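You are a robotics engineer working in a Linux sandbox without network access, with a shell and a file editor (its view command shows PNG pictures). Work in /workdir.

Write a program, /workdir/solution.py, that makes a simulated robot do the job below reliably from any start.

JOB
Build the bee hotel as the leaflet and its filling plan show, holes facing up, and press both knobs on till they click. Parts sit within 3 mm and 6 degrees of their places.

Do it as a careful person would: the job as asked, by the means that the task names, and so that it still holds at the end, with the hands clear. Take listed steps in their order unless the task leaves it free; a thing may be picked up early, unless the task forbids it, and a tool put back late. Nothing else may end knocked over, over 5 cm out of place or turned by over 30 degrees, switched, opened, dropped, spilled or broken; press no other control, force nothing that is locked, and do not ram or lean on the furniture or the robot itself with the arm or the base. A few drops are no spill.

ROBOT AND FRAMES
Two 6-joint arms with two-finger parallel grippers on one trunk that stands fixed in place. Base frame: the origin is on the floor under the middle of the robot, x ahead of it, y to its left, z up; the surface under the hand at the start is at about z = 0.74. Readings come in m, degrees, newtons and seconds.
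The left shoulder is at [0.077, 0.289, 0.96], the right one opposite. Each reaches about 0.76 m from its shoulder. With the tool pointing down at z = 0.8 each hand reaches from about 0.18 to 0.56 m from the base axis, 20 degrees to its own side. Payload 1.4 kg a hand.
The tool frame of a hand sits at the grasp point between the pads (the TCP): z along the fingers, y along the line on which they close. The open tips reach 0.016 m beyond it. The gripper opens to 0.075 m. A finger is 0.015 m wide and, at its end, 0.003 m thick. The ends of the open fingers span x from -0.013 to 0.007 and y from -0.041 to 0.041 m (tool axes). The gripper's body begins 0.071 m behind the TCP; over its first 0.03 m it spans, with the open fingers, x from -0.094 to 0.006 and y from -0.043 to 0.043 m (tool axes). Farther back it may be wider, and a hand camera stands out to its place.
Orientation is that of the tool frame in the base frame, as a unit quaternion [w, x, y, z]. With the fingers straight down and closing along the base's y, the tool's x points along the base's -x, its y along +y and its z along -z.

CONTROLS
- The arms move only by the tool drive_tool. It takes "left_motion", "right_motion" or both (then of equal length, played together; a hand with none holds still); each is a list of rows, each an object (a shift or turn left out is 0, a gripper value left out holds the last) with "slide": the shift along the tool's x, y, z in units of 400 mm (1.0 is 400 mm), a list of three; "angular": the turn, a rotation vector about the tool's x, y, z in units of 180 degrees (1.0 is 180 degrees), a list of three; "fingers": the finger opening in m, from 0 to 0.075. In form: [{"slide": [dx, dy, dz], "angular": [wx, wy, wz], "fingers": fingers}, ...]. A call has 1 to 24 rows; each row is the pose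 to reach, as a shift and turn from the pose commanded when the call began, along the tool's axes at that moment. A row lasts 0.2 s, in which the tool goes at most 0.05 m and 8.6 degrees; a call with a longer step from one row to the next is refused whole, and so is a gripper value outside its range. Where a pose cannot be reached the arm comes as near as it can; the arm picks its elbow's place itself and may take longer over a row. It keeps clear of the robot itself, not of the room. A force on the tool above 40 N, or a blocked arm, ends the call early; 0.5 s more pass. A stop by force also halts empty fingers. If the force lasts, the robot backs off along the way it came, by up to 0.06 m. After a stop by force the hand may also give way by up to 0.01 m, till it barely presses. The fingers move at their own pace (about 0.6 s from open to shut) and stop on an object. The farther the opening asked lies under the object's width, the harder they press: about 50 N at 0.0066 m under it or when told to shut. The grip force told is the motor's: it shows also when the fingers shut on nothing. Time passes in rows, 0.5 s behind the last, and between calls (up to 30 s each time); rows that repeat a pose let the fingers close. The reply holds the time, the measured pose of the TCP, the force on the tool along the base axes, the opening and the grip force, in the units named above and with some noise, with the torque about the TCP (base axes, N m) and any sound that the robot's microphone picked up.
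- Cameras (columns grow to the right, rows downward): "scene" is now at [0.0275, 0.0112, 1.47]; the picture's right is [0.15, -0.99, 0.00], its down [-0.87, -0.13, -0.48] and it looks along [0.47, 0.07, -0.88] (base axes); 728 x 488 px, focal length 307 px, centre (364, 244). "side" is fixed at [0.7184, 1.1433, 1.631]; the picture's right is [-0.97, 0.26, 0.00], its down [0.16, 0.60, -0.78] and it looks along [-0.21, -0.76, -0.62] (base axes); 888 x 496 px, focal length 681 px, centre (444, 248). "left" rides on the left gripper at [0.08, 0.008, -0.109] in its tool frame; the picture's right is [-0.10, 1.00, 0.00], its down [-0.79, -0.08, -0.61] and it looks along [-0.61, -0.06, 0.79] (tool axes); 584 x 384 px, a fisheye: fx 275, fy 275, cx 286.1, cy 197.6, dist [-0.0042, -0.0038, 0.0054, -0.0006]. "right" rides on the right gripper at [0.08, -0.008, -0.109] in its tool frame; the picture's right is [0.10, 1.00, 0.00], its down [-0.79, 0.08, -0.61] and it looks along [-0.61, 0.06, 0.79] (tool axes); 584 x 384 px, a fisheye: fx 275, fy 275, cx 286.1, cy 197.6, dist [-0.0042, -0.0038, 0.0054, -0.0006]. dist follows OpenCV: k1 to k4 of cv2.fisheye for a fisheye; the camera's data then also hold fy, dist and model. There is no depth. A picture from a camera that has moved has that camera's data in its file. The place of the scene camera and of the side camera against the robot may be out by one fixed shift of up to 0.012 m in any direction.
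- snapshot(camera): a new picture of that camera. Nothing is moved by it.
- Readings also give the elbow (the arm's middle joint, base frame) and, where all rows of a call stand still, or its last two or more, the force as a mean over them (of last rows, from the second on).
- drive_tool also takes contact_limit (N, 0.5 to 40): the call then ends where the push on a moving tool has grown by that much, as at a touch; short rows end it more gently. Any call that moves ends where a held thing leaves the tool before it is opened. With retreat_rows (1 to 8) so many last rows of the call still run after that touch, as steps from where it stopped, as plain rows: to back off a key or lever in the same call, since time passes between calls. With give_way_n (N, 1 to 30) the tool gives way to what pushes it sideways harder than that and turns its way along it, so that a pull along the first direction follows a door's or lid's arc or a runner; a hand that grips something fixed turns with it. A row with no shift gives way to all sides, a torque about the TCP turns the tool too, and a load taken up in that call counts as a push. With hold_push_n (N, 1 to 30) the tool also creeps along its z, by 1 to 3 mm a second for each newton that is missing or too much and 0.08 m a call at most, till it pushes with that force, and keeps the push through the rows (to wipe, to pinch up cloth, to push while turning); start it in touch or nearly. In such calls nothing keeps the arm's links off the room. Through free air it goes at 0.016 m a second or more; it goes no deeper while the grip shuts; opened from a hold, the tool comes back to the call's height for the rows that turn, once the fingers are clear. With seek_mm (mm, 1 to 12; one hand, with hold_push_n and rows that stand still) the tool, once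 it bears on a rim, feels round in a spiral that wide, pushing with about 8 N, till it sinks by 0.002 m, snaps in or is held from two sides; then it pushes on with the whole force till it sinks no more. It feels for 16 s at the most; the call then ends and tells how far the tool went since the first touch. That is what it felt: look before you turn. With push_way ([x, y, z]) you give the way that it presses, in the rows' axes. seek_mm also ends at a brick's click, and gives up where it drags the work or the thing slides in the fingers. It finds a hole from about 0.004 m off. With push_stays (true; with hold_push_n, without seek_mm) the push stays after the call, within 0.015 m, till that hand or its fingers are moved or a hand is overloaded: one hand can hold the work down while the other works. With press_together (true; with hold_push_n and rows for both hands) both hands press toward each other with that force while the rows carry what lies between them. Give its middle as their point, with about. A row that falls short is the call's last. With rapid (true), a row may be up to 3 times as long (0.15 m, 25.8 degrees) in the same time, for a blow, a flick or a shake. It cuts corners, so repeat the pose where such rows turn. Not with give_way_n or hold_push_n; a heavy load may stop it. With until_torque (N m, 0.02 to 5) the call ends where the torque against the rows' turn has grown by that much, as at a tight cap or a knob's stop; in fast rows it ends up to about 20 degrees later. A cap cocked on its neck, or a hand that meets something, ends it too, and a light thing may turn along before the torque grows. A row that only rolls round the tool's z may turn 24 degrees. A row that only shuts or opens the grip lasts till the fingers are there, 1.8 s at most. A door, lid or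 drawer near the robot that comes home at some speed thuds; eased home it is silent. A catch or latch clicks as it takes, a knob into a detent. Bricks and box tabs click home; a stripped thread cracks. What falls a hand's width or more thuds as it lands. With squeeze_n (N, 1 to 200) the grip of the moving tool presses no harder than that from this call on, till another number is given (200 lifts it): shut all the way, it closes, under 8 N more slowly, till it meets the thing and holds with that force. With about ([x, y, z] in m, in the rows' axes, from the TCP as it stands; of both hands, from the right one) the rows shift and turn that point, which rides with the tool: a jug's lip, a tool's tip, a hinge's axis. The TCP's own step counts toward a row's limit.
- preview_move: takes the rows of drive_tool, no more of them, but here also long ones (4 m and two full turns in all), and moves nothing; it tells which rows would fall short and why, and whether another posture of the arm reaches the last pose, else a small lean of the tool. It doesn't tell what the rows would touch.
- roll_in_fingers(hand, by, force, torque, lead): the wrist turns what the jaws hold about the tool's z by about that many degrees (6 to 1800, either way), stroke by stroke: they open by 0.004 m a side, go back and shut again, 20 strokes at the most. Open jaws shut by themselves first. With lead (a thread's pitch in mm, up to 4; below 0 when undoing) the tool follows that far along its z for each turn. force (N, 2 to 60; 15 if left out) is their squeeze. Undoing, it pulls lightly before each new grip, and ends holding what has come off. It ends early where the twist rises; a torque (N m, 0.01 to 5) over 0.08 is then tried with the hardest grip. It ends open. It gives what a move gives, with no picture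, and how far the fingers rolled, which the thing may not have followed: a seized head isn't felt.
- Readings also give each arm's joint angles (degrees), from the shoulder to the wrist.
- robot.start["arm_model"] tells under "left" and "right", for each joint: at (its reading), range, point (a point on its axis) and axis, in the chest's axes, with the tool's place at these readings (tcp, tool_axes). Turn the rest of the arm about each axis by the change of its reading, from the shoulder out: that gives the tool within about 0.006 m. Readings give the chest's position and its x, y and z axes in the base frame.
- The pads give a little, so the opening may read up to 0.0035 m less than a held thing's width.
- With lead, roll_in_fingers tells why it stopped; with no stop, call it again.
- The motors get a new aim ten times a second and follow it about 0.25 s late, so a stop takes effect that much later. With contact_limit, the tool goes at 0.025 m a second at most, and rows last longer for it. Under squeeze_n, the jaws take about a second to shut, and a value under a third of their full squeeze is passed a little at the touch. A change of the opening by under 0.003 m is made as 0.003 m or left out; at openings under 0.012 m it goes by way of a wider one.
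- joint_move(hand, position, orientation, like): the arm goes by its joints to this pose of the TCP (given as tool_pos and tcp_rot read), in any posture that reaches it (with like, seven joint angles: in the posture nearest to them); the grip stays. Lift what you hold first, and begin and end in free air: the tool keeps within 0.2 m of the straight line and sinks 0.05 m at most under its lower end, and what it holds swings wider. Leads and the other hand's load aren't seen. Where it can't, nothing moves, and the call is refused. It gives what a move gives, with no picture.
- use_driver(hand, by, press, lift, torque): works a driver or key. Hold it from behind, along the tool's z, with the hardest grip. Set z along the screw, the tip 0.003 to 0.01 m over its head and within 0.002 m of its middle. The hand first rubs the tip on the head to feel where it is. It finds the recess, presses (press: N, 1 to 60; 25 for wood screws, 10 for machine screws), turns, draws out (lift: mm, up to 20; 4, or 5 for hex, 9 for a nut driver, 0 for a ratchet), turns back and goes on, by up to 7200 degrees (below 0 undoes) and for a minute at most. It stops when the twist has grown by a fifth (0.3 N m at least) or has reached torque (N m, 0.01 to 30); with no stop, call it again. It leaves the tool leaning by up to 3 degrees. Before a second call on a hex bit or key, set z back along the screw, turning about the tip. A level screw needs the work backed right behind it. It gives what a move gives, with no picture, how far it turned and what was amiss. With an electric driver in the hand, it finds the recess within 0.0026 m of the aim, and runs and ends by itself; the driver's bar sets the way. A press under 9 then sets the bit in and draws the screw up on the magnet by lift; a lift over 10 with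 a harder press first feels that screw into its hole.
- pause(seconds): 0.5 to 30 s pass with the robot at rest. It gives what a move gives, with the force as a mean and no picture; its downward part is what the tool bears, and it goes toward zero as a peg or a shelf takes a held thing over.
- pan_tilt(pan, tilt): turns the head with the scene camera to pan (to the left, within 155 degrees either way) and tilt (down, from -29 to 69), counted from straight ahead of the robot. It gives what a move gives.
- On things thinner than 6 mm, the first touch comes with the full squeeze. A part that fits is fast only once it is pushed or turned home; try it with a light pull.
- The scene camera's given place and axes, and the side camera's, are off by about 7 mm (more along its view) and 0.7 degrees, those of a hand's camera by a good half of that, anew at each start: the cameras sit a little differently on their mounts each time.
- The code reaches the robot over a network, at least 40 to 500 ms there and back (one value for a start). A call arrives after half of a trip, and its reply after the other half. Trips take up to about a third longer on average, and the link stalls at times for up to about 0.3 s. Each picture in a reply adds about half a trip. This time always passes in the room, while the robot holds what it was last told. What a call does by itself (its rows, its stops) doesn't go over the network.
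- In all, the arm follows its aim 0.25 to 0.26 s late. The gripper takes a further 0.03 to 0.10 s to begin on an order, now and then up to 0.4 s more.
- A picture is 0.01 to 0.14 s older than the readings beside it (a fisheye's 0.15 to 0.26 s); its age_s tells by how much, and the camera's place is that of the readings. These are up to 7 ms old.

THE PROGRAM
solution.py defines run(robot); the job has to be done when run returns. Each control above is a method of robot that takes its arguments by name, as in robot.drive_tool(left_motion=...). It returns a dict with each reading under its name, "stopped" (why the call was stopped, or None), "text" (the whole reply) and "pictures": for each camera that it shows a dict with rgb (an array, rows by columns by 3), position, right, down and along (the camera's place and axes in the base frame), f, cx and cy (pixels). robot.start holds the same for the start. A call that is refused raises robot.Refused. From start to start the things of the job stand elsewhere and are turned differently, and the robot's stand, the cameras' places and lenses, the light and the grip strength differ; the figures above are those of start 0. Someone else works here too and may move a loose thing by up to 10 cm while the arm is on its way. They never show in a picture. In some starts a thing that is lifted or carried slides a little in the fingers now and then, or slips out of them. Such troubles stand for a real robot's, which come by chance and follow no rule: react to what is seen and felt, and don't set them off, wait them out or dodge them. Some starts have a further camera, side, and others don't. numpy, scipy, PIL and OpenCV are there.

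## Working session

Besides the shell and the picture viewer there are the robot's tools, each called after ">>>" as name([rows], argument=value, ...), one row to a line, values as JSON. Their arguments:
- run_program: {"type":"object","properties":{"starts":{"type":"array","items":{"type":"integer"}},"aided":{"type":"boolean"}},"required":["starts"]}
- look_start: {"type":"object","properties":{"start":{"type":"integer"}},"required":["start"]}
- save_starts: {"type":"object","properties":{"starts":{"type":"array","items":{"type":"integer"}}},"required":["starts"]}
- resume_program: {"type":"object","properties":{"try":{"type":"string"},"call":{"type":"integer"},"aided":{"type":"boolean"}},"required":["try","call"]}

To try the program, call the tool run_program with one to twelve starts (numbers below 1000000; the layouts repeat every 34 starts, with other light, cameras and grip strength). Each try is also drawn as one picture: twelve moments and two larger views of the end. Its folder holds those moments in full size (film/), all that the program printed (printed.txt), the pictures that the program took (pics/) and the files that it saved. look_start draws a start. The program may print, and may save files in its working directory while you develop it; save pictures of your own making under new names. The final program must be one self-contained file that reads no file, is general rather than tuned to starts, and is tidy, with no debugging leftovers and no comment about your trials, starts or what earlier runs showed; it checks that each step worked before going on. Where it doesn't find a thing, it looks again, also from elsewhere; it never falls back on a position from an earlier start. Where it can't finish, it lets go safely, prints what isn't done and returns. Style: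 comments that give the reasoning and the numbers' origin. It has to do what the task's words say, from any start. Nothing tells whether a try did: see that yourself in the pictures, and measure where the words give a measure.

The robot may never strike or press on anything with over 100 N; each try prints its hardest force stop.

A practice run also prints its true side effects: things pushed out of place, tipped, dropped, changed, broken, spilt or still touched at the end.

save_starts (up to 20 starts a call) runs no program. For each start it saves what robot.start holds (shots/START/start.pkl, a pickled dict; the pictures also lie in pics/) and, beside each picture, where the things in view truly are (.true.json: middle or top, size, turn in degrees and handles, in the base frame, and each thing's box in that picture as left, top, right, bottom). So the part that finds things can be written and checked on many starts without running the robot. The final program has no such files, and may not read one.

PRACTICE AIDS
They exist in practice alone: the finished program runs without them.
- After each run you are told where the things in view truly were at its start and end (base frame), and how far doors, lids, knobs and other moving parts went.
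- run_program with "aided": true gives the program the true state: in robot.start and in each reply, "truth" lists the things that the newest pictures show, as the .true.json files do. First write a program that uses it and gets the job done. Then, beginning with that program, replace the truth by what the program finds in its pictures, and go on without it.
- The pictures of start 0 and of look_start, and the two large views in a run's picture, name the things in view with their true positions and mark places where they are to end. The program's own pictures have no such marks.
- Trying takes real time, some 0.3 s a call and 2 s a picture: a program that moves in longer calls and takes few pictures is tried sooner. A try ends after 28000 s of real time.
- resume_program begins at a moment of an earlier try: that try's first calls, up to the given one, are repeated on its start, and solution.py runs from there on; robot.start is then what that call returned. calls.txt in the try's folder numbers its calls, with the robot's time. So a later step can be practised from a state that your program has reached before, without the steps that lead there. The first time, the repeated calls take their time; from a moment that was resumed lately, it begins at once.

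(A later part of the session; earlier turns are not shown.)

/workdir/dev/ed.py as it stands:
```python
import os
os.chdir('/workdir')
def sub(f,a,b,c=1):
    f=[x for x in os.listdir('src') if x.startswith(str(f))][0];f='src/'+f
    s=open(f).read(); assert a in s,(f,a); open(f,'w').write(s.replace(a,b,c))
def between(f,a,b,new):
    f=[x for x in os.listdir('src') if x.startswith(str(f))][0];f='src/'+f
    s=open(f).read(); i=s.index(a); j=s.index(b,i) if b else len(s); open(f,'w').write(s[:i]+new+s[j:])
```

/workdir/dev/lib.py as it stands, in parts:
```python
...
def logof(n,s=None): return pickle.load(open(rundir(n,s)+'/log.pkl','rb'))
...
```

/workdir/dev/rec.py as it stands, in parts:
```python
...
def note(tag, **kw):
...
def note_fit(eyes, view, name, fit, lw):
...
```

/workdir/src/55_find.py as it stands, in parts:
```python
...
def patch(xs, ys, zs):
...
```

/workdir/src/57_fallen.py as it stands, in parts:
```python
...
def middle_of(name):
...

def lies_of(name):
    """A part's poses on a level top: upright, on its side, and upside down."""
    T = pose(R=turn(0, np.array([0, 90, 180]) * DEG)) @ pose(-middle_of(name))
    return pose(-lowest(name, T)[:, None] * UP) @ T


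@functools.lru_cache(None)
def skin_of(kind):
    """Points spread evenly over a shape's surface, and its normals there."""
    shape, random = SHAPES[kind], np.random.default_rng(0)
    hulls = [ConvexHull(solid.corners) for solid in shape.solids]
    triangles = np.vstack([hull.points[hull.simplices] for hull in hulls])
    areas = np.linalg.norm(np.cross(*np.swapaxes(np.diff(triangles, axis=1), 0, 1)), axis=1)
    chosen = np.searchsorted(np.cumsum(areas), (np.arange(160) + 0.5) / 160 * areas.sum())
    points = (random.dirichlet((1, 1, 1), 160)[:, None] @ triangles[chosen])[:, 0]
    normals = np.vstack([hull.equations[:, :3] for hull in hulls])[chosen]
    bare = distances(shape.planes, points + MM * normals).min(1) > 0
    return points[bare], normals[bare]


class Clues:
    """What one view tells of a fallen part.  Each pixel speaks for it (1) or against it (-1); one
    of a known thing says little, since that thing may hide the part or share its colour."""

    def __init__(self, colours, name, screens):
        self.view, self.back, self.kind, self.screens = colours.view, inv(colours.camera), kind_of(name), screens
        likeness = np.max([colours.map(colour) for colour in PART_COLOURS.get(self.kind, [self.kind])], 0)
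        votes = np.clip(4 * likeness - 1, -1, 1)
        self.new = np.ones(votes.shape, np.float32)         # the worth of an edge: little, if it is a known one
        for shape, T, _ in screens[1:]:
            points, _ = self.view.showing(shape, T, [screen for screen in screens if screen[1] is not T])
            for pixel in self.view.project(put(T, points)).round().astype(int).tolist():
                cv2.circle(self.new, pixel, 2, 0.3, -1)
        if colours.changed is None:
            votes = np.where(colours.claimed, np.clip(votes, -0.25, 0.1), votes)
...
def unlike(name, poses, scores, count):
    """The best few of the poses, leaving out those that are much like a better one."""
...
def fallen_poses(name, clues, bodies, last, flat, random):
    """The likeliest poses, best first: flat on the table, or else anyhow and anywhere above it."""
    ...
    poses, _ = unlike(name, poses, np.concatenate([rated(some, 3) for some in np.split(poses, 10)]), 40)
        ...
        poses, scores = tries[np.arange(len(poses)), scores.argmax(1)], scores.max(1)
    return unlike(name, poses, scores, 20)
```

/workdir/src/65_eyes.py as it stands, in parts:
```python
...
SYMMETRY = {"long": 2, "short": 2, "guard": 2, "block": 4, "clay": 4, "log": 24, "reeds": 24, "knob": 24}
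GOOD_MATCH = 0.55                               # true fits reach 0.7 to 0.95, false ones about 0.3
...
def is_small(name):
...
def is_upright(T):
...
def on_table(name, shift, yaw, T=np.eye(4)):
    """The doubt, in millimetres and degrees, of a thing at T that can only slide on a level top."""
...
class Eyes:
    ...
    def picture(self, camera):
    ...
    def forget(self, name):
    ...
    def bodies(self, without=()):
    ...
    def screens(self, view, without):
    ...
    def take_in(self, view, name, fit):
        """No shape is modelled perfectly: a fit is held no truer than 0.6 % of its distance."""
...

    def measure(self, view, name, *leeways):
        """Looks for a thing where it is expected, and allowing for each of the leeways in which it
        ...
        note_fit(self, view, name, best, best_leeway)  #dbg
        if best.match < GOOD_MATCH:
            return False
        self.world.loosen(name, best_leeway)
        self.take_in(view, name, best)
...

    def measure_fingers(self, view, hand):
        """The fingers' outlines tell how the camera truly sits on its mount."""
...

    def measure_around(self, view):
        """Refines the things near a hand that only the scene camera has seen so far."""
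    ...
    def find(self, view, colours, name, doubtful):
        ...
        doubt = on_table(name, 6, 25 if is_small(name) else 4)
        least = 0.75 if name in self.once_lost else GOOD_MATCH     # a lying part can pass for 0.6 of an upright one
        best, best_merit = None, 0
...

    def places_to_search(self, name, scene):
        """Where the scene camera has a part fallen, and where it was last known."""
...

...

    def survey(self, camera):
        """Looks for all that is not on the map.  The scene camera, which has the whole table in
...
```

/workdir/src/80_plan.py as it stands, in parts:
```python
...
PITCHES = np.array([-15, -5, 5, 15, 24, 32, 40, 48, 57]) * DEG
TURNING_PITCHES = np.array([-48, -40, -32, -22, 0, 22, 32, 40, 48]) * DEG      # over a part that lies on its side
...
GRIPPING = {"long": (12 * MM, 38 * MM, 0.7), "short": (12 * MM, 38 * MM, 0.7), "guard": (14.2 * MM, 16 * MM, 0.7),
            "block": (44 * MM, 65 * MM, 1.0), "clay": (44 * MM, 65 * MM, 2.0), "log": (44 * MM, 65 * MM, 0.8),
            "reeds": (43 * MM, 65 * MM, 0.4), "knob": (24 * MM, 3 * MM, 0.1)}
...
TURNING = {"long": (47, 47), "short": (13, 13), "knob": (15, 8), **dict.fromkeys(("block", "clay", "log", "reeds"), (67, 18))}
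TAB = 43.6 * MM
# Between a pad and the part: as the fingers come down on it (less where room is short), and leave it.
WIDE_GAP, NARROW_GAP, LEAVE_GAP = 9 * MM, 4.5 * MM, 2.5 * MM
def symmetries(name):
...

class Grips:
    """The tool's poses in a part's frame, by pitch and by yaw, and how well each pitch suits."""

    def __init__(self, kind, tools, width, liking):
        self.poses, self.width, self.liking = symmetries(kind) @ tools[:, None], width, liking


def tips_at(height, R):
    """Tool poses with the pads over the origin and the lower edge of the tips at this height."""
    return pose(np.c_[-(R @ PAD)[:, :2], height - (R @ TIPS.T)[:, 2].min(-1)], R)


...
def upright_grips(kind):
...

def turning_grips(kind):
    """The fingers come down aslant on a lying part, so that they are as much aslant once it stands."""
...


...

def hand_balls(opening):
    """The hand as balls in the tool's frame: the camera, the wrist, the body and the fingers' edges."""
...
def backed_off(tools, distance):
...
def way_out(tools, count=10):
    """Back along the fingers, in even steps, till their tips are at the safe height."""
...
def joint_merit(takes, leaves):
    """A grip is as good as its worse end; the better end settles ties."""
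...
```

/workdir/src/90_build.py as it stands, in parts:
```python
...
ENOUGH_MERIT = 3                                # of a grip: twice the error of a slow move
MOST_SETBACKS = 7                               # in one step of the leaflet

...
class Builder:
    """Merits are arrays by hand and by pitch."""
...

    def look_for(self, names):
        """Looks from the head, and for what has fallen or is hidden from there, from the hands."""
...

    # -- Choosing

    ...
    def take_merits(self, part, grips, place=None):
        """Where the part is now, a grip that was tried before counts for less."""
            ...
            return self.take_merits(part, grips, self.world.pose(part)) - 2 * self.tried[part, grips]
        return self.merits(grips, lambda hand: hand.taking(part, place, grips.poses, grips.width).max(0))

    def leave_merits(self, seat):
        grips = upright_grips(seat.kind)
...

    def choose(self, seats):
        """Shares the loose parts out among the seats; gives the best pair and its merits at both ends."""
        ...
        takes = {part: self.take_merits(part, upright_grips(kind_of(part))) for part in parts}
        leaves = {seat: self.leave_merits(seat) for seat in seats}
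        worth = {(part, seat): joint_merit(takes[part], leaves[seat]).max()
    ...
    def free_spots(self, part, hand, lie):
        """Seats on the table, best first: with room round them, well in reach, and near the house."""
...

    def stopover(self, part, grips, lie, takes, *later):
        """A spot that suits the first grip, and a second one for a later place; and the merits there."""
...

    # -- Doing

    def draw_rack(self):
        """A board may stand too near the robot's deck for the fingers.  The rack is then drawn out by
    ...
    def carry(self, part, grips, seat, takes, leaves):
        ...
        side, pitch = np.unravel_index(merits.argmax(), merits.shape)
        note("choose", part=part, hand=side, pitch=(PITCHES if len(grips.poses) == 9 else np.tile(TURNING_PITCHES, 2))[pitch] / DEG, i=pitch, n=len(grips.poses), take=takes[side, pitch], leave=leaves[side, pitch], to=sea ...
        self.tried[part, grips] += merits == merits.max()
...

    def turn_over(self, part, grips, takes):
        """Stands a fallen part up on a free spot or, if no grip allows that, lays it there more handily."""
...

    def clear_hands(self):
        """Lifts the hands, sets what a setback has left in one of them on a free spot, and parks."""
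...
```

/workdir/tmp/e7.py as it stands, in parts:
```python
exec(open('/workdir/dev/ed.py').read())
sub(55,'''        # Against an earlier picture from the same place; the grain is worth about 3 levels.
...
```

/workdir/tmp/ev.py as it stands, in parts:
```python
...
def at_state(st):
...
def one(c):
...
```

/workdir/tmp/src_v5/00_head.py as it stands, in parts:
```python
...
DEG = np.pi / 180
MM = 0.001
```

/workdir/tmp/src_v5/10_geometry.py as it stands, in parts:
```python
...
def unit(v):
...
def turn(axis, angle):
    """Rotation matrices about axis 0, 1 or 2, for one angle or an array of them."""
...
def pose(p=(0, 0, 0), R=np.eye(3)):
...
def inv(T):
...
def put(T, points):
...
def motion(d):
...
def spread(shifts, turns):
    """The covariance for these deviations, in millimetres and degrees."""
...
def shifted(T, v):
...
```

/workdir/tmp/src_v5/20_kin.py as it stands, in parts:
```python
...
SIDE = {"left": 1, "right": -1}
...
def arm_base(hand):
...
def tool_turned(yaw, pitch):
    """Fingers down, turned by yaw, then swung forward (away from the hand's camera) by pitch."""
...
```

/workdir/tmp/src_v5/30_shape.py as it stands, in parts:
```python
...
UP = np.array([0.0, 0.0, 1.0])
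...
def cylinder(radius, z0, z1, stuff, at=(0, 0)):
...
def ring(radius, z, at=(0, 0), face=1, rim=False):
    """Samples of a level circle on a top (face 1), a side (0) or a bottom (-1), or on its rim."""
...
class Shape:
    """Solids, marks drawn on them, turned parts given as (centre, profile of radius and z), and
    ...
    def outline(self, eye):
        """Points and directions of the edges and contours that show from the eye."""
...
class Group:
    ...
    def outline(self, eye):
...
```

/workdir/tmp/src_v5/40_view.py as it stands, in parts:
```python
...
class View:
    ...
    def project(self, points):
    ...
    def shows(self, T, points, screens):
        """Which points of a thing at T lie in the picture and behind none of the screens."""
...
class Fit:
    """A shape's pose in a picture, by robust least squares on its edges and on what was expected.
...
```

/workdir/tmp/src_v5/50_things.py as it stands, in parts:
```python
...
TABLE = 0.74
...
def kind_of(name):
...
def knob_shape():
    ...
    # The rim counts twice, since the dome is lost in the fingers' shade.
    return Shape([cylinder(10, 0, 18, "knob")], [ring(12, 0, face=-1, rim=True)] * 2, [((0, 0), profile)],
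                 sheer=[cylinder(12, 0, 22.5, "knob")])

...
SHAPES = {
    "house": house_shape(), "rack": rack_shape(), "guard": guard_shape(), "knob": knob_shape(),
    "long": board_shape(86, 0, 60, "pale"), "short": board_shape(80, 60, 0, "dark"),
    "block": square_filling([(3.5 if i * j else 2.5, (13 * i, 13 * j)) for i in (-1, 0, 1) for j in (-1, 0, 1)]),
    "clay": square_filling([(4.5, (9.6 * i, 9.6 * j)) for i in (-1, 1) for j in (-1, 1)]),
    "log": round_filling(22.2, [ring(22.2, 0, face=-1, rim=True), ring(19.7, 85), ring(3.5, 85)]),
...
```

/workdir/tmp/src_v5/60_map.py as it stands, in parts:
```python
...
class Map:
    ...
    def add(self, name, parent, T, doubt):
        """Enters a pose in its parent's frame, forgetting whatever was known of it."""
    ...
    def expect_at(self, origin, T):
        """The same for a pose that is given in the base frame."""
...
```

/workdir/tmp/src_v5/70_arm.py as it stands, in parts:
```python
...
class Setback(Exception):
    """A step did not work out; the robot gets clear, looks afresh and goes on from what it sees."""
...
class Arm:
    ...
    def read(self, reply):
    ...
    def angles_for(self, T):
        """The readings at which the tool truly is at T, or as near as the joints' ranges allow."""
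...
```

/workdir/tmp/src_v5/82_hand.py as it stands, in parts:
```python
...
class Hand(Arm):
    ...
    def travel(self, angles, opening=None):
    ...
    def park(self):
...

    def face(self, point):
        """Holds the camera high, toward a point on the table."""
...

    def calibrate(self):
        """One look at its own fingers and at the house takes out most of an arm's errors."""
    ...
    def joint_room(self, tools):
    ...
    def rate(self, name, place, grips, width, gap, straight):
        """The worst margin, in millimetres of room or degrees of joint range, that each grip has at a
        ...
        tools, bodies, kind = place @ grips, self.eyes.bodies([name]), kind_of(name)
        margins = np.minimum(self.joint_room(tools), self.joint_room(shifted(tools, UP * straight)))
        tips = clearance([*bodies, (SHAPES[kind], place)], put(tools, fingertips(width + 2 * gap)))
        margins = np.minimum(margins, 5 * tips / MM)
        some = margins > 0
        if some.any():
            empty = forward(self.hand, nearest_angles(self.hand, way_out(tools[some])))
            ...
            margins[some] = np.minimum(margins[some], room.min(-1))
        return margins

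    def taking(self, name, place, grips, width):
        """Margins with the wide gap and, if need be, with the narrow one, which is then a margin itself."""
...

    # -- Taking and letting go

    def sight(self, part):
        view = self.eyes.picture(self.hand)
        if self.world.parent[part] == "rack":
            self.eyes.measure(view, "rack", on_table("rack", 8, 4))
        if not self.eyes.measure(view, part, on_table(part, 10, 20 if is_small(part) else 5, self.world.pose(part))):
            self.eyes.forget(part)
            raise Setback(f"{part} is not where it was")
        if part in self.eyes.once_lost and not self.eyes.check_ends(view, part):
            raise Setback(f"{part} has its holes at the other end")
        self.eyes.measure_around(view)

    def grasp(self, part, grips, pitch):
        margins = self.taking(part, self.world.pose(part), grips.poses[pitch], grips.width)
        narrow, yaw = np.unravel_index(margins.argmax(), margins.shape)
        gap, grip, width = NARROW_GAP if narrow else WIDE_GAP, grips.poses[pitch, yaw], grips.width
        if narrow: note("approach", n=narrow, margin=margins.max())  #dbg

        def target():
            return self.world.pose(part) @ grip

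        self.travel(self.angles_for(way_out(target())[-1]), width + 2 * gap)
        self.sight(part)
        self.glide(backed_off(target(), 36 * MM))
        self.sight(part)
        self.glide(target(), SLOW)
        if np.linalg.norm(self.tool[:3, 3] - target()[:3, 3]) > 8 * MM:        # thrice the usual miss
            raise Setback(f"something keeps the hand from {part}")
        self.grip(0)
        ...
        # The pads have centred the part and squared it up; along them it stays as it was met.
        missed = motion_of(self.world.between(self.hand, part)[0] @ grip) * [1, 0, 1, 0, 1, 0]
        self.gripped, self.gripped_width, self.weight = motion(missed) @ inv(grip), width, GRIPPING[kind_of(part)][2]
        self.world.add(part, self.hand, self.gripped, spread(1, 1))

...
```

View /workdir/tmp/a.png

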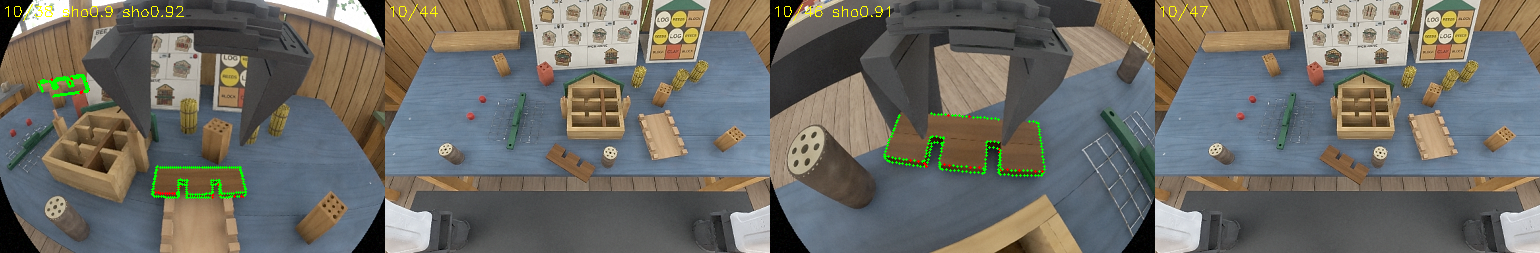

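```bash
cd /workdir && cat > tmp/e8.py <<'EOF'
exec(open('/workdir/dev/ed.py').read())
# knob: its hole
sub(50,'''    return Shape([cylinder(10, 0, 18, "knob")], [ring(12, 0, face=-1, rim=True)] * 2, [((0, 0), profile)],
                 sheer=[cylinder(12, 0, 22.5, "knob")])''','''    marks = [ring(12, 0, face=-1, rim=True), ring(5.2, 0, face=-1)] * 2
    return Shape([cylinder(10, 0, 18, "knob")], marks, [((0, 0), profile)], sheer=[cylinder(12, 0, 22.5, "knob")])''')
sub(57,'''def lies_of(name):''','''def upside_down(name):
    return pose(2 * middle_of(name), turn(0, np.pi))


def lies_of(name):''')
sub(57,'''    return unlike(name, poses, scores, 20)''','''    # Which way up a thing is hardly shows in these scores, so the best are handed on both ways.
    poses, scores = unlike(name, poses, scores, 16)
    return np.vstack([poses, poses[:8] @ upside_down(name)]), np.r_[scores, scores[:8]]''')
sub(65,"least = 0.75 if name in self.once_lost else GOOD_MATCH     # a lying part can pass for 0.6 of an upright one",
       "least = 0.88 if name in self.once_lost else GOOD_MATCH     # a fallen knob matches 0.8 of an upright one")
between(65,'    def places_to_search','    def survey','''    def clues(self, name, colours):
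        return Clues(colours, name, self.screens(colours.view, ()))

    def find_fallen(self, name, clues, last):
        """Takes the scene camera's clues and then a hand's, the newest last.  Enters the pose that
        they bear out best, and tells how well the hand's views do so: up to 1, wrong poses about 0.3."""
        shape, newest, found = SHAPES[kind_of(name)], clues[-1], []
        for flat in (True, False):
            for T, score in zip(*fallen_poses(name, clues, self.bodies(), last, flat, self.random)):
                doubt = on_table(name, 4, 6, T) if flat else spread(4, 5)
                expected, camera_doubt = self.world.expect_at(newest.view.camera, T)
                fit = Fit(newest.view, shape, expected, doubt + camera_doubt, newest.screens)
                seen = inv(newest.back) @ fit.pose if fit.match > GOOD_MATCH else T
                far, *near = [clue.support(Fit(clue.view, shape, clue.back @ seen, spread(2.5, 2), clue.screens))
                              for clue in clues[:-1]] + [newest.support(fit)]
                # Six freedoms fit better than three, and most things come to lie flat.
                found.append((0.4 * score + np.mean(near) + 0.3 * far + 0.2 * flat, np.mean(near), T, doubt, fit))
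        merit, support, T, doubt, fit = max(found, key=lambda entry: entry[0])
        self.world.add(name, None, T, doubt)
        if fit.match > GOOD_MATCH:
            self.take_in(newest.view, name, fit)
        note_fit(self, newest.view, name, fit, 0); note("fallen", part=name, merit=support * 100, flat=doubt[2, 2] != 16e-6, at=put(self.world.pose(name), middle_of(name)) / MM, z=self.world.pose(name)[:3, 2])  #dbg
        return support

    def check_ends(self, view, name):
        """A filling's outline is the same either way up, but only one end has holes.  False if the
        map had the ends mixed up, which is then put right."""
        T, middle = self.world.between(view.camera, name)[0], middle_of(name)
        facing = unit(inv(T)[:3, 3] - middle)[2]
        across = np.linspace(-24, 24, 72)
        end = patch(across, across, [0]) + 2 * middle * (facing > 0)
        inner = np.hypot(end[:, 0], end[:, 1]) < 15 * MM
        if (kind_of(name) not in ("block", "clay", "log") or abs(facing) < 0.4
                or not view.shows(T, 1.2 * (end[inner] - middle) + middle, self.screens(view, (name,))).all()):
            return True
        pixels = view.project(put(T, end)).reshape(72, 72, 2).astype(np.float32)
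        light = np.log(cv2.remap(view.image, pixels, None, cv2.INTER_LINEAR).sum(2) + 18)
        texture = (cv2.GaussianBlur(light, (0, 0), 1.5) - cv2.GaussianBlur(light, (0, 0), 4)).ravel()[inner].std()
        note("ends", part=name, facing=facing * 100, ratio=texture * 1000)  #dbg
        if texture > 0.024 if facing > 0 else texture < 0.032:      # a plain end gives up to 0.02, holes 0.035 or more
            return True
        T = self.world.pose(name) @ upside_down(name)
        self.world.add(name, None, T, on_table(name, 2, 2, T) + spread(1, 1))
        return False

''')
sub(65,'''    def measure(self, view, name, *leeways):''','''    def measure(self, view, name, *leeways, least=GOOD_MATCH):''')
sub(65,'''        if best.match < GOOD_MATCH:
            return False
        self.world.loosen''','''        if best.match < least:
            return False
        self.world.loosen''')
sub(65,'''    def measure_fingers(''','''    def in_sight(self, view, name):
        T, shape = self.world.between(view.camera, name)[0], SHAPES[kind_of(name)]
        return view.shows(T, shape.outline(inv(T)[:3, 3])[0], self.screens(view, (name,))).mean() > 0.35

    def measure_fingers(''')

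between(80,'class Grips:','def tips_at','''class Grips:
    """The tool's poses in a part's frame, by pitch and by yaw, and how well each pitch suits.  Where
    the fingers come down askew, at the aims, the pads square the part up as they shut."""

    def __init__(self, kind, tools, width, liking, gap=WIDE_GAP, aims=None):
        self.poses = symmetries(kind) @ tools[:, None]
        self.aims = self.poses if aims is None else symmetries(kind) @ aims[:, None]
        self.width, self.liking, self.gap = width, liking, gap


''')
between(80,'def turning_grips(kind):','def hand_balls','''@functools.lru_cache(None)
def turning_grips(kind):
    """The fingers come down aslant on a lying part, so that they are as much aslant once it stands."""
    lie, pitches = lies_of(kind)[1], np.tile(TURNING_PITCHES, 2)
    R = tool_turned(np.repeat([90, -90], len(TURNING_PITCHES)) * DEG, pitches)
    from_top = np.round(-R[:, :, 2] @ lie[:3, 2], 3)
    pads = put(lie, np.interp(np.sign(from_top), (-1, 1), TURNING[kind][::-1])[:, None] * MM * UP)
    tools = inv(lie) @ pose(pads * [1, 1, 0]) @ tips_at(max(pads[0, 2] - 11 * MM, 3 * MM), R)
    width, gap = (TAB, TAB_GAP) if SYMMETRY[kind] == 2 else (GRIPPING[kind][0], WIDE_GAP)
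    return Grips(kind, tools, width, -0.05 * abs(abs(pitches) / DEG - 40), gap)


@functools.lru_cache(None)
def rescue_grips(kind):
    """All the grips for a fallen part.  The last kind serves where room or reach is short."""
    if kind == "guard":
        return [upright_grips(kind)]
    upright, turning = upright_grips(kind), turning_grips(kind)
    if SYMMETRY[kind] == 2:                     # on the rack's teeth a board stands only 17 mm over its neighbour
        return [upright, turning, Grips(kind, shifted(upright.poses[:, 0], 10 * MM * UP), upright.width, upright.liking - 1)]
    # Leaning by 25 degrees about a filling's axis, or across a knob's, gives 0.1 m more reach.
    askew = pose(middle_of(kind), turn(1 if kind == "knob" else 2, np.array([-25, 25]) * DEG)) @ pose(-middle_of(kind))
    tools = backed_off(turning.poses[:, 0], 0 if kind == "knob" else 5 * MM)
    return [upright, turning, Grips(kind, np.tile(tools, (2, 1, 1)), turning.width, np.tile(turning.liking, 2) - 2, 15 * MM,
                                    (askew[:, None] @ tools).reshape(-1, 4, 4))]


''')
sub(80,'TAB = 43.6 * MM\n','TAB, TAB_GAP = 43.6 * MM, 5.5 * MM               # the gap puts the fingers in the middle of the notches\n')

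between(82,'    def face(self','    def calibrate','''    def face(self, point, swing=0.0):
        """Holds the camera high, toward a point on the table, and swung round that point."""
        way = (point - arm_base(self.hand)) * [1, 1, 0]
        at = arm_base(self.hand) + unit(way) * np.clip(np.linalg.norm(way) - 0.08, 0.23, 0.45)
        pitch = np.interp(np.linalg.norm(way), (0.2, 0.36, 0.54, 0.7), (-8, 20, 20, 40)) * DEG
        tool = pose(at, tool_turned(np.arctan2(way[1], way[0]), pitch))
        self.travel(self.angles_for(pose(point, turn(2, swing)) @ pose(-point) @ tool), 0.075)

''')
sub(82,'''        margins = np.minimum(self.joint_room(tools), self.joint_room(shifted(tools, UP * straight)))
''','''        margins = self.joint_room(np.array([tools, shifted(tools, UP * straight), backed_off(tools, 25 * MM)])).min(0)
''')
sub(82,"        some = margins > 0\n","        some = margins > LEAST_MARGIN\n")
sub(82,"        return margins\n\n    def taking","        return np.where(margins > LEAST_MARGIN, margins, margins - 20)\n\n    def taking")
between(82,'    def taking(','    # -- Taking','''    def taking(self, name, place, aims, grips):
        """Margins with the usual gap and, if need be, with the narrow one, which is then a margin itself."""
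        margins = [self.rate(name, place, aims, grips.width, grips.gap, 25 * MM)]
        if margins[0].max() < NARROW_GAP / MM:
            margins.append(np.minimum(self.rate(name, place, aims, grips.width, NARROW_GAP, 25 * MM), NARROW_GAP / MM))
        return np.array(margins)

''')
sub(82,'PARK = ','LEAST_MARGIN = -1.5                                         # the soft arm and the pads give that much\nPARK = ')
between(82,'    def sight(','        self.travel(self.angles_for(way_out(target','''    def sight(self, part):
        """A part that has fallen may also be tilted, or the other way up, and must match more closely."""
        view, fell = self.eyes.picture(self.hand), part in self.eyes.once_lost
        if not self.eyes.in_sight(view, part):
            return
        if self.world.parent[part] == "rack":
            self.eyes.measure(view, "rack", on_table("rack", 8, 4))
        leeways = [on_table(part, 10, 20 if is_small(part) else 5, self.world.pose(part))] + [spread(4, 6)] * fell
        if not self.eyes.measure(view, part, *leeways, least=GOOD_MATCH + 0.12 * fell):
            self.eyes.forget(part)
            raise Setback(f"{part} is not where it was")
        if fell and not self.eyes.check_ends(view, part):
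            raise Setback(f"{part} has its holes at the other end")
        self.eyes.measure_around(view)

    def grasp(self, part, grips, pitch):
        margins = self.taking(part, self.world.pose(part), grips.aims[pitch], grips)
        if margins.max() < LEAST_MARGIN:
            raise Setback(f"there is no room to take {part}")
        narrow, yaw = np.unravel_index(margins.argmax(), margins.shape)
        gap, aim, width = NARROW_GAP if narrow else grips.gap, grips.aims[pitch, yaw], grips.width
        if narrow: note("approach", n=narrow, margin=margins.max())  #dbg

        def target():
            return self.world.pose(part) @ aim

''')
sub(82,"self.world.between(self.hand, part)[0] @ grip) *","self.world.between(self.hand, part)[0] @ aim) *")
sub(82,'''        self.gripped, self.gripped_width, self.weight = motion(missed) @ inv(grip), width, GRIPPING[kind_of(part)][2]
''','''        self.gripped = motion(missed) @ inv(grips.poses[pitch, yaw])
        self.gripped_width, self.weight = width, GRIPPING[kind_of(part)][2]
''')
sub(82,'''            raise Setback(f"something keeps the hand from {part}")''','''            self.eyes.forget(part)
            raise Setback(f"something keeps the hand from {part}")''')

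between(90,'    def look_for(','    # -- Choosing','''    def look_for_lost(self, name, scene):
        """Looks from close by and from several sides, till two views or more agree on how it lies."""
        clues, last = [self.eyes.clues(name, scene)], self.world.pose(name)[:3, 3]
        poses, _ = fallen_poses(name, clues, self.eyes.bodies(), last, False, self.eyes.random)
        point, support = put(poses[0], middle_of(name)), 0.0
        hand = self.hands[int(point[1] < 0)]
        for swing in np.array([25, -25, 55, -55]) * self.eyes.random.uniform(0.7, 1.2) * self.eyes.random.choice([DEG, -DEG]):
            hand.face(point, swing)
            close = self.eyes.survey(hand.hand)
            if name in self.eyes.known:
                break
            clues.append(self.eyes.clues(name, close))
            support = self.eyes.find_fallen(name, clues, last)
            point = put(self.world.pose(name), middle_of(name)) if support > 0.2 else last
            if len(clues) > 2 and support > (0.5, 0.4, 0.2)[len(clues) - 3]:
                self.eyes.known.append(name)
                self.eyes.check_ends(close.view, name)
                break
        hand.park()

    def look_for(self, names):
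        """Looks from the head, and for what has fallen or is hidden from there, from the hands."""
        scene = self.eyes.survey("scene")
        for name in names:
            if name in self.eyes.once_lost and name not in self.eyes.known:
                self.look_for_lost(name, scene)
        for hand in self.hands:
            for y in (0.55, 0.25, -0.05):
                if not set(names) <= set(self.eyes.known):
                    hand.face(np.array([0.42, y * SIDE[hand.hand], TABLE]))
                    self.eyes.survey(hand.hand)
            hand.park()
        if "house" not in self.eyes.known:
            raise Setback("the house is not in sight")

''')
sub(90,"hand.taking(part, place, grips.poses, grips.width)","hand.taking(part, place, grips.aims, grips)")
between(90,'    def leave_merits','    def choose','''    def leave_merits(self, part, grips, seat):
        merits = self.merits(grips, lambda hand: seat.margins(hand, part, grips.poses, grips.width))
        if seat.kind == "knob" and seat.holder:     # pitched farther, 17 N bend the wrist till it counts as blocked
            merits -= np.maximum(PITCHES / DEG - 28, 0)
        return merits

''')
sub(90,"{seat: self.leave_merits(seat) for seat in seats}","{seat: self.leave_merits(seat.kind, upright_grips(seat.kind), seat) for seat in seats}")
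between(90,'    def stopover(','    # -- Doing','''    def stopover(self, part, lie, first, second, shun=()):
        """A spot that suits two grips, each given with its merits at the other end: the one that brings
        the part, and the one that takes it on.  Gives the worse of the two, the spot and its merits."""
        (grips, takes), (next_grips, next_leaves) = first, second
        best, enough = (-np.inf, None, None), min(takes.max(), next_leaves.max(), 10) - 1
        for spot in self.free_spots(part, self.hands[takes.max(1).argmax()], lie):
            leaves = self.leave_merits(part, grips, spot)
            worth = np.minimum(takes, leaves).max()
            if worth > best[0] and all(np.linalg.norm(spot.pose[:3, 3] - point) > 0.2 for point in shun):
                worth = min(worth, np.minimum(self.take_merits(part, next_grips, spot.pose @ lie), next_leaves).max())
                best = max(best, (worth, spot, leaves), key=lambda entry: entry[0])
            if best[0] > enough:
                break
        return best

''')
between(90,'    def turn_over(','    def clear_hands','''    def make_room(self, part):
        """Sets aside a part that keeps the hands from a fallen one.  False if there is none."""
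        at, known = self.world.pose(part)[:3, 3], self.eyes.known
        near = {name: np.linalg.norm(self.world.pose(name)[:3, 3] - at) for name in known
                if name != part and kind_of(name) in GRIPPING and self.world.parent[name] != "house"}
        for other in sorted(near, key=near.get)[:3]:
            self.eyes.known = [name for name in known if name != other]
            freed = max(self.take_merits(part, grips).max() for grips in rescue_grips(kind_of(part)))
            self.eyes.known, grips = known, upright_grips(kind_of(other))
            takes = self.take_merits(other, grips)
            if min(freed, takes.max()) > ENOUGH_MERIT:
                _, spot, leaves = self.stopover(other, np.eye(4), (grips, takes), (grips, takes), [at])
                self.carry(other, grips, spot, takes, leaves)
                return True
        return False

    def turn_over(self, part, seat_merits):
        """Stands a fallen part up on a free spot or, if no grip allows that, lays it there more handily."""
        kind, (upright, lying, _) = kind_of(part), lies_of(part)
        options = [(grips, self.take_merits(part, grips)) for grips in rescue_grips(kind)]
        most = max(takes.max() for _, takes in options)
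        if most < 1 and self.make_room(part):
            return
        options = [(grips, takes) for grips, takes in options if takes.max() >= min(most, 1)]
        onward = upright_grips(kind), seat_merits
        plans = [(*self.stopover(part, upright, option, onward), *option) for option in options]
        if max(plan[0] for plan in plans) < min(most, 2) - 1 and kind in TURNING:
            turning = turning_grips(kind)
            _, _, standing = self.stopover(part, upright, (turning, np.full((2, len(turning.poses)), 10)), onward)
            plans += [(*self.stopover(part, lying, option, (turning, standing)), *option) for option in options]
        _, spot, leaves, grips, takes = max(plans, key=lambda plan: plan[0])
        self.carry(part, grips, spot, takes, leaves)

    def move_one(self, seats):
        """Brings a part to its seat or, if no one grip serves at both ends, to a stopover."""
        part, seat, takes, leaves = self.choose(seats)
        grips, direct = upright_grips(seat.kind), np.minimum(takes, leaves).max()
        if takes.max() < ENOUGH_MERIT and self.world.parent[part] == "rack" and not self.rack_drawn:
            return self.draw_rack()
        if direct < ENOUGH_MERIT and part in self.eyes.once_lost:
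            if takes.max() < ENOUGH_MERIT or not is_upright(self.world.pose(part)):
                return self.turn_over(part, leaves)
        if direct < min(ENOUGH_MERIT, takes.max() - 2, leaves.max() - 2):
            worth, spot, there = self.stopover(part, np.eye(4), (grips, takes), (grips, leaves))
            if worth > direct + 1:
                seat, leaves = spot, there
        self.carry(part, grips, seat, takes, leaves)

''')
sub(90,"pitch=(PITCHES if len(grips.poses) == 9 else np.tile(TURNING_PITCHES, 2))[pitch] / DEG, i=pitch, n=len(grips.poses),","pitch=(PITCHES if len(grips.poses) == 9 else np.tile(TURNING_PITCHES, 4))[pitch] / DEG, i=pitch, n=len(grips.poses) + (grips is not upright_grips(kind_of(part)) and len(grips.poses) == 9),")
sub(90,"MOST_SETBACKS = 7 ","MOST_SETBACKS = 12")
EOF
python3 tmp/e8.py && cat > tmp/k4.py <<'EOF'
exec(open('/workdir/tmp/ev.py').read().split("if __name__=='__main__':\n    import mult")[0])
def st_at(n,s,pic): return at_state([e['kw'] for e in logof(n,s) if e['name']=='note' and e['tag_']=='state' and e['kw']['_pic']==pic][0])
class Done(Exception): pass
def carry(self,part,grips,seat,takes,leaves):
    m=joint_merit(takes,leaves);i=np.unravel_index(m.argmax(),m.shape)
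    print('   ',part,'n',len(grips.poses),i[0],i[1],f'{takes[i]:.0f} {leaves[i]:.0f}',seat.holder or (seat.pose[:2,3].round(2),round(seat.lie[2,2])),end=' ')
    hand=self.hands[i[0]];mg=hand.taking(part,self.world.pose(part),grips.aims[i[1]],grips);g=grips.poses[i[1],np.unravel_index(mg.argmax(),mg.shape)[1]]
    if seat.holder: raise Done
    turns=symmetries(part);self.world.add(part,None,seat.pose@seat.lie@turns[seat.margins(hand,part,turns@g,grips.width).argmax()],spread(1,1))
Builder.carry=carry
if __name__=='__main__':
  for n,s,pic,part,step in ((22,10,39,'short 1','short dividers'),(22,5,25,'short 1','short dividers'),(22,1,67,'block 3','clay and drilled blocks'),(22,9,65,'block 2','clay and drilled blocks'),(22,2,39,'block 1','clay and drilled blocks'),(22,4,51,'clay','clay and drilled blocks'),(22,10,9,'long 2','long dividers')):
    b=st_at(n,s,pic);b.eyes.once_lost.add(part);print(s,part,b.world.pose(part)[:3,3].round(2))
    for _ in range(5):
        t=time.time()
        try: b.move_one([x for x in b.steps[step] if x.kind==kind_of(part)][-1:])
        except Done: print();break
        print(f'{time.time()-t:.0f}s')
EOF
export OMP_NUM_THREADS=1; python3 tmp/k4.py
```

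```text
10 short 1 [ 0.38 -0.29  0.77]
    short 1 n 18 1 13 12 12 (array([0.27, 0.07]), 0) 5s
    short 1 n 18 0 8 6 7 (array([0.44, 0.46]), 1) 0s
    short 1 n 9 0 4 14 4 house 
5 short 1 [ 0.4  -0.07  0.76]
    short 1 n 9 0 0 -22 4 (array([0.3, 0. ]), 1) 1s
    short 1 n 9 0 4 14 9 house 
1 block 3 [ 0.51 -0.35  0.76]
    reeds 2 n 9 1 3 10 14 (array([0.27, 0.07]), 1) 2s
    block 3 n 18 1 14 -23 4 (array([ 0.48, -0.24]), 0) 12s
    block 3 n 36 1 12 -25 2 (array([ 0.55, -0.32]), 1) 10s
    block 3 n 9 1 3 14 14 house 
9 block 2 [0.66 0.37 0.76]
    block 2 n 36 0 25 2 10 (array([0.44, 0.18]), 1) 0s
    block 2 n 9 0 4 14 14 house 
2 block 1 [0.56 0.16 0.76]
    block 1 n 18 0 14 13 12 (array([0.44, 0.18]), 0) 4s
    block 1 n 9 0 7 13 7 house 
4 clay [0.39 0.21 0.76]
    clay n 18 0 14 4 6 (array([0.48, 0.21]), 0) 3s
    clay n 9 0 7 12 13 house 
10 long 2 [ 0.35 -0.31  0.76]
    long 2 n 18 1 7 6 8 (array([ 0.44, -0.46]), 1) 0s
    long 2 n 9 1 2 14 14 house 
```

```bash
cd /workdir; ls; wc -l src/*.py; cat dev/mk.sh; cat dev/x_drop.py; cat dev/opt.py; cat dev/rec.py
```

```text
dev
pics
runs
shots
solution.py
src
start0
tmp
    16 src/00_head.py
    75 src/10_geometry.py
    76 src/20_kin.py
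   158 src/30_shape.py
   150 src/40_view.py
   115 src/50_things.py
   123 src/55_find.py
   133 src/57_fallen.py
    95 src/60_map.py
   262 src/65_eyes.py
   130 src/70_arm.py
   147 src/80_plan.py
   180 src/82_hand.py
   186 src/86_insert.py
   269 src/90_build.py
  2115 total
#!/bin/bash
# mk.sh [extra dev files]: builds solution.py with the recorder
cd /workdir; cat src/*.py "$@" dev/opt.py dev/rec.py > solution.py; python3 -c "import ast;ast.parse(open('solution.py').read())"


# development only: drops parts on purpose, and lets the normal program recover
_rng = None
_old_rise, _old_travel, _old_init = Hand.rise, Hand.travel, Builder.__init__
_drops = collections.Counter()
def _init(self, robot):
    global _rng
    _rng = np.random.default_rng(int(robot.start["left_tool_pos"][0] * 1e4))
    _old_init(self, robot)
Builder.__init__ = _init
def _drop(hand, mode):
    part = hand.part
    note("DROP", part=part, mode=mode, at=hand.world.pose(part)[:3, 3] / MM)
    _drops[part] += 1
    hand.grip(min(hand.width + 0.02, 0.075)); hand.eyes.forget(part); hand.weight = 0
    raise Setback("dropped on purpose " + part)
def _rise(self):
    if self.part and not _drops[self.part] and not getattr(self, "_fresh", None) is self.gripped:
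        self._fresh = self.gripped
        p = DBG.get("p", {}).get(kind_of(self.part), 0.4)
        u = _rng.uniform()
        if u < p * 0.8:
            T = shifted(self.tool, UP * _rng.uniform(0.03, 0.1))
            self.glide(T, STEADY)
            T = T @ pose(R=turn(0, _rng.normal() * 10 * DEG) @ turn(1, _rng.normal() * 10 * DEG))
            self.glide(T, STEADY)
            _drop(self, "low")
        elif u < p:
            _old_rise(self)
            at, house = self.tool[:3, 3], self.world.pose("house")[:3, 3]
            t = _rng.uniform(0.1, 0.6)
            self.travel(self.angles_for(shifted(self.tool, (house - at) * [t, t, 0])))
            _drop(self, "way")
    _old_rise(self)
Hand.rise = _rise
DBG = {}
def _setup(robot):
    pass


# ---- development only: records every call for offline replay
import pickle as _pk, traceback as _tb, time as _tm
_REC = None
def note(tag, **kw):
    if _REC is not None: _REC.log.append(dict(name='note', tag_=tag, kw=kw))
def off(T): return (motion_of(T) / np.r_[[MM] * 3, [DEG] * 3]).round(1)
def note_fit(eyes, view, name, fit, lw):
    note('fit', name=name, match=round(float(fit.match), 2), n=fit.samples, lw=bool(np.ndim(lw)), pic=_REC.npic,
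         _px=getattr(fit, 'pixels', np.zeros((0, 2))).astype(np.float32), _on=getattr(fit, 'on_edge', None), _pose=fit.pose, _cam=view.camera)
def note_state(eyes):
    w = eyes.world
    note('state', _w=dict(parent=dict(w.parent), local=dict(w.local), slot=dict(w.slot), cov=w.cov.astype(np.float32), angles=dict(w.angles), zero=dict(w.zero)),
         _known=list(eyes.known), _close=set(eyes.seen_close), _width={h: a.width for h, a in eyes.arms.items()}, _pic=_REC.npic)
class _Rec:
    def __init__(s, robot):
        s.r = robot; s.start = robot.start; s.Refused = robot.Refused; s.log = []; s.npic = 0; s.add('start', {}, robot.start); s.t0=_tm.time()
    def add(s, name, kw, rep):
        d = dict(rep); d['pictures'] = {c: {k: v for k, v in p.items() if k != 'rgb'} for c, p in rep.get('pictures', {}).items()}
        s.npic += name == 'snapshot'
        s.log.append(dict(name=name, kw=kw, rep=d, wall=_tm.time()))
    def __getattr__(s, name):
        f = getattr(s.r, name)
        def call(**kw):
            try: rep = f(**kw)
            except s.Refused as e:
                s.log.append(dict(name=name, kw=kw, refused=str(e))); raise
            s.add(name, kw, rep); return rep
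        return call
_run = run
def run(robot):
    global _REC
    _REC = rec = _Rec(robot)
    _setup(robot)
    try: _run(rec)
    except Exception:
        note('EXC', text=_tb.format_exc()); raise
    finally:
        _pk.dump(rec.log, open('log.pkl', 'wb'))
```

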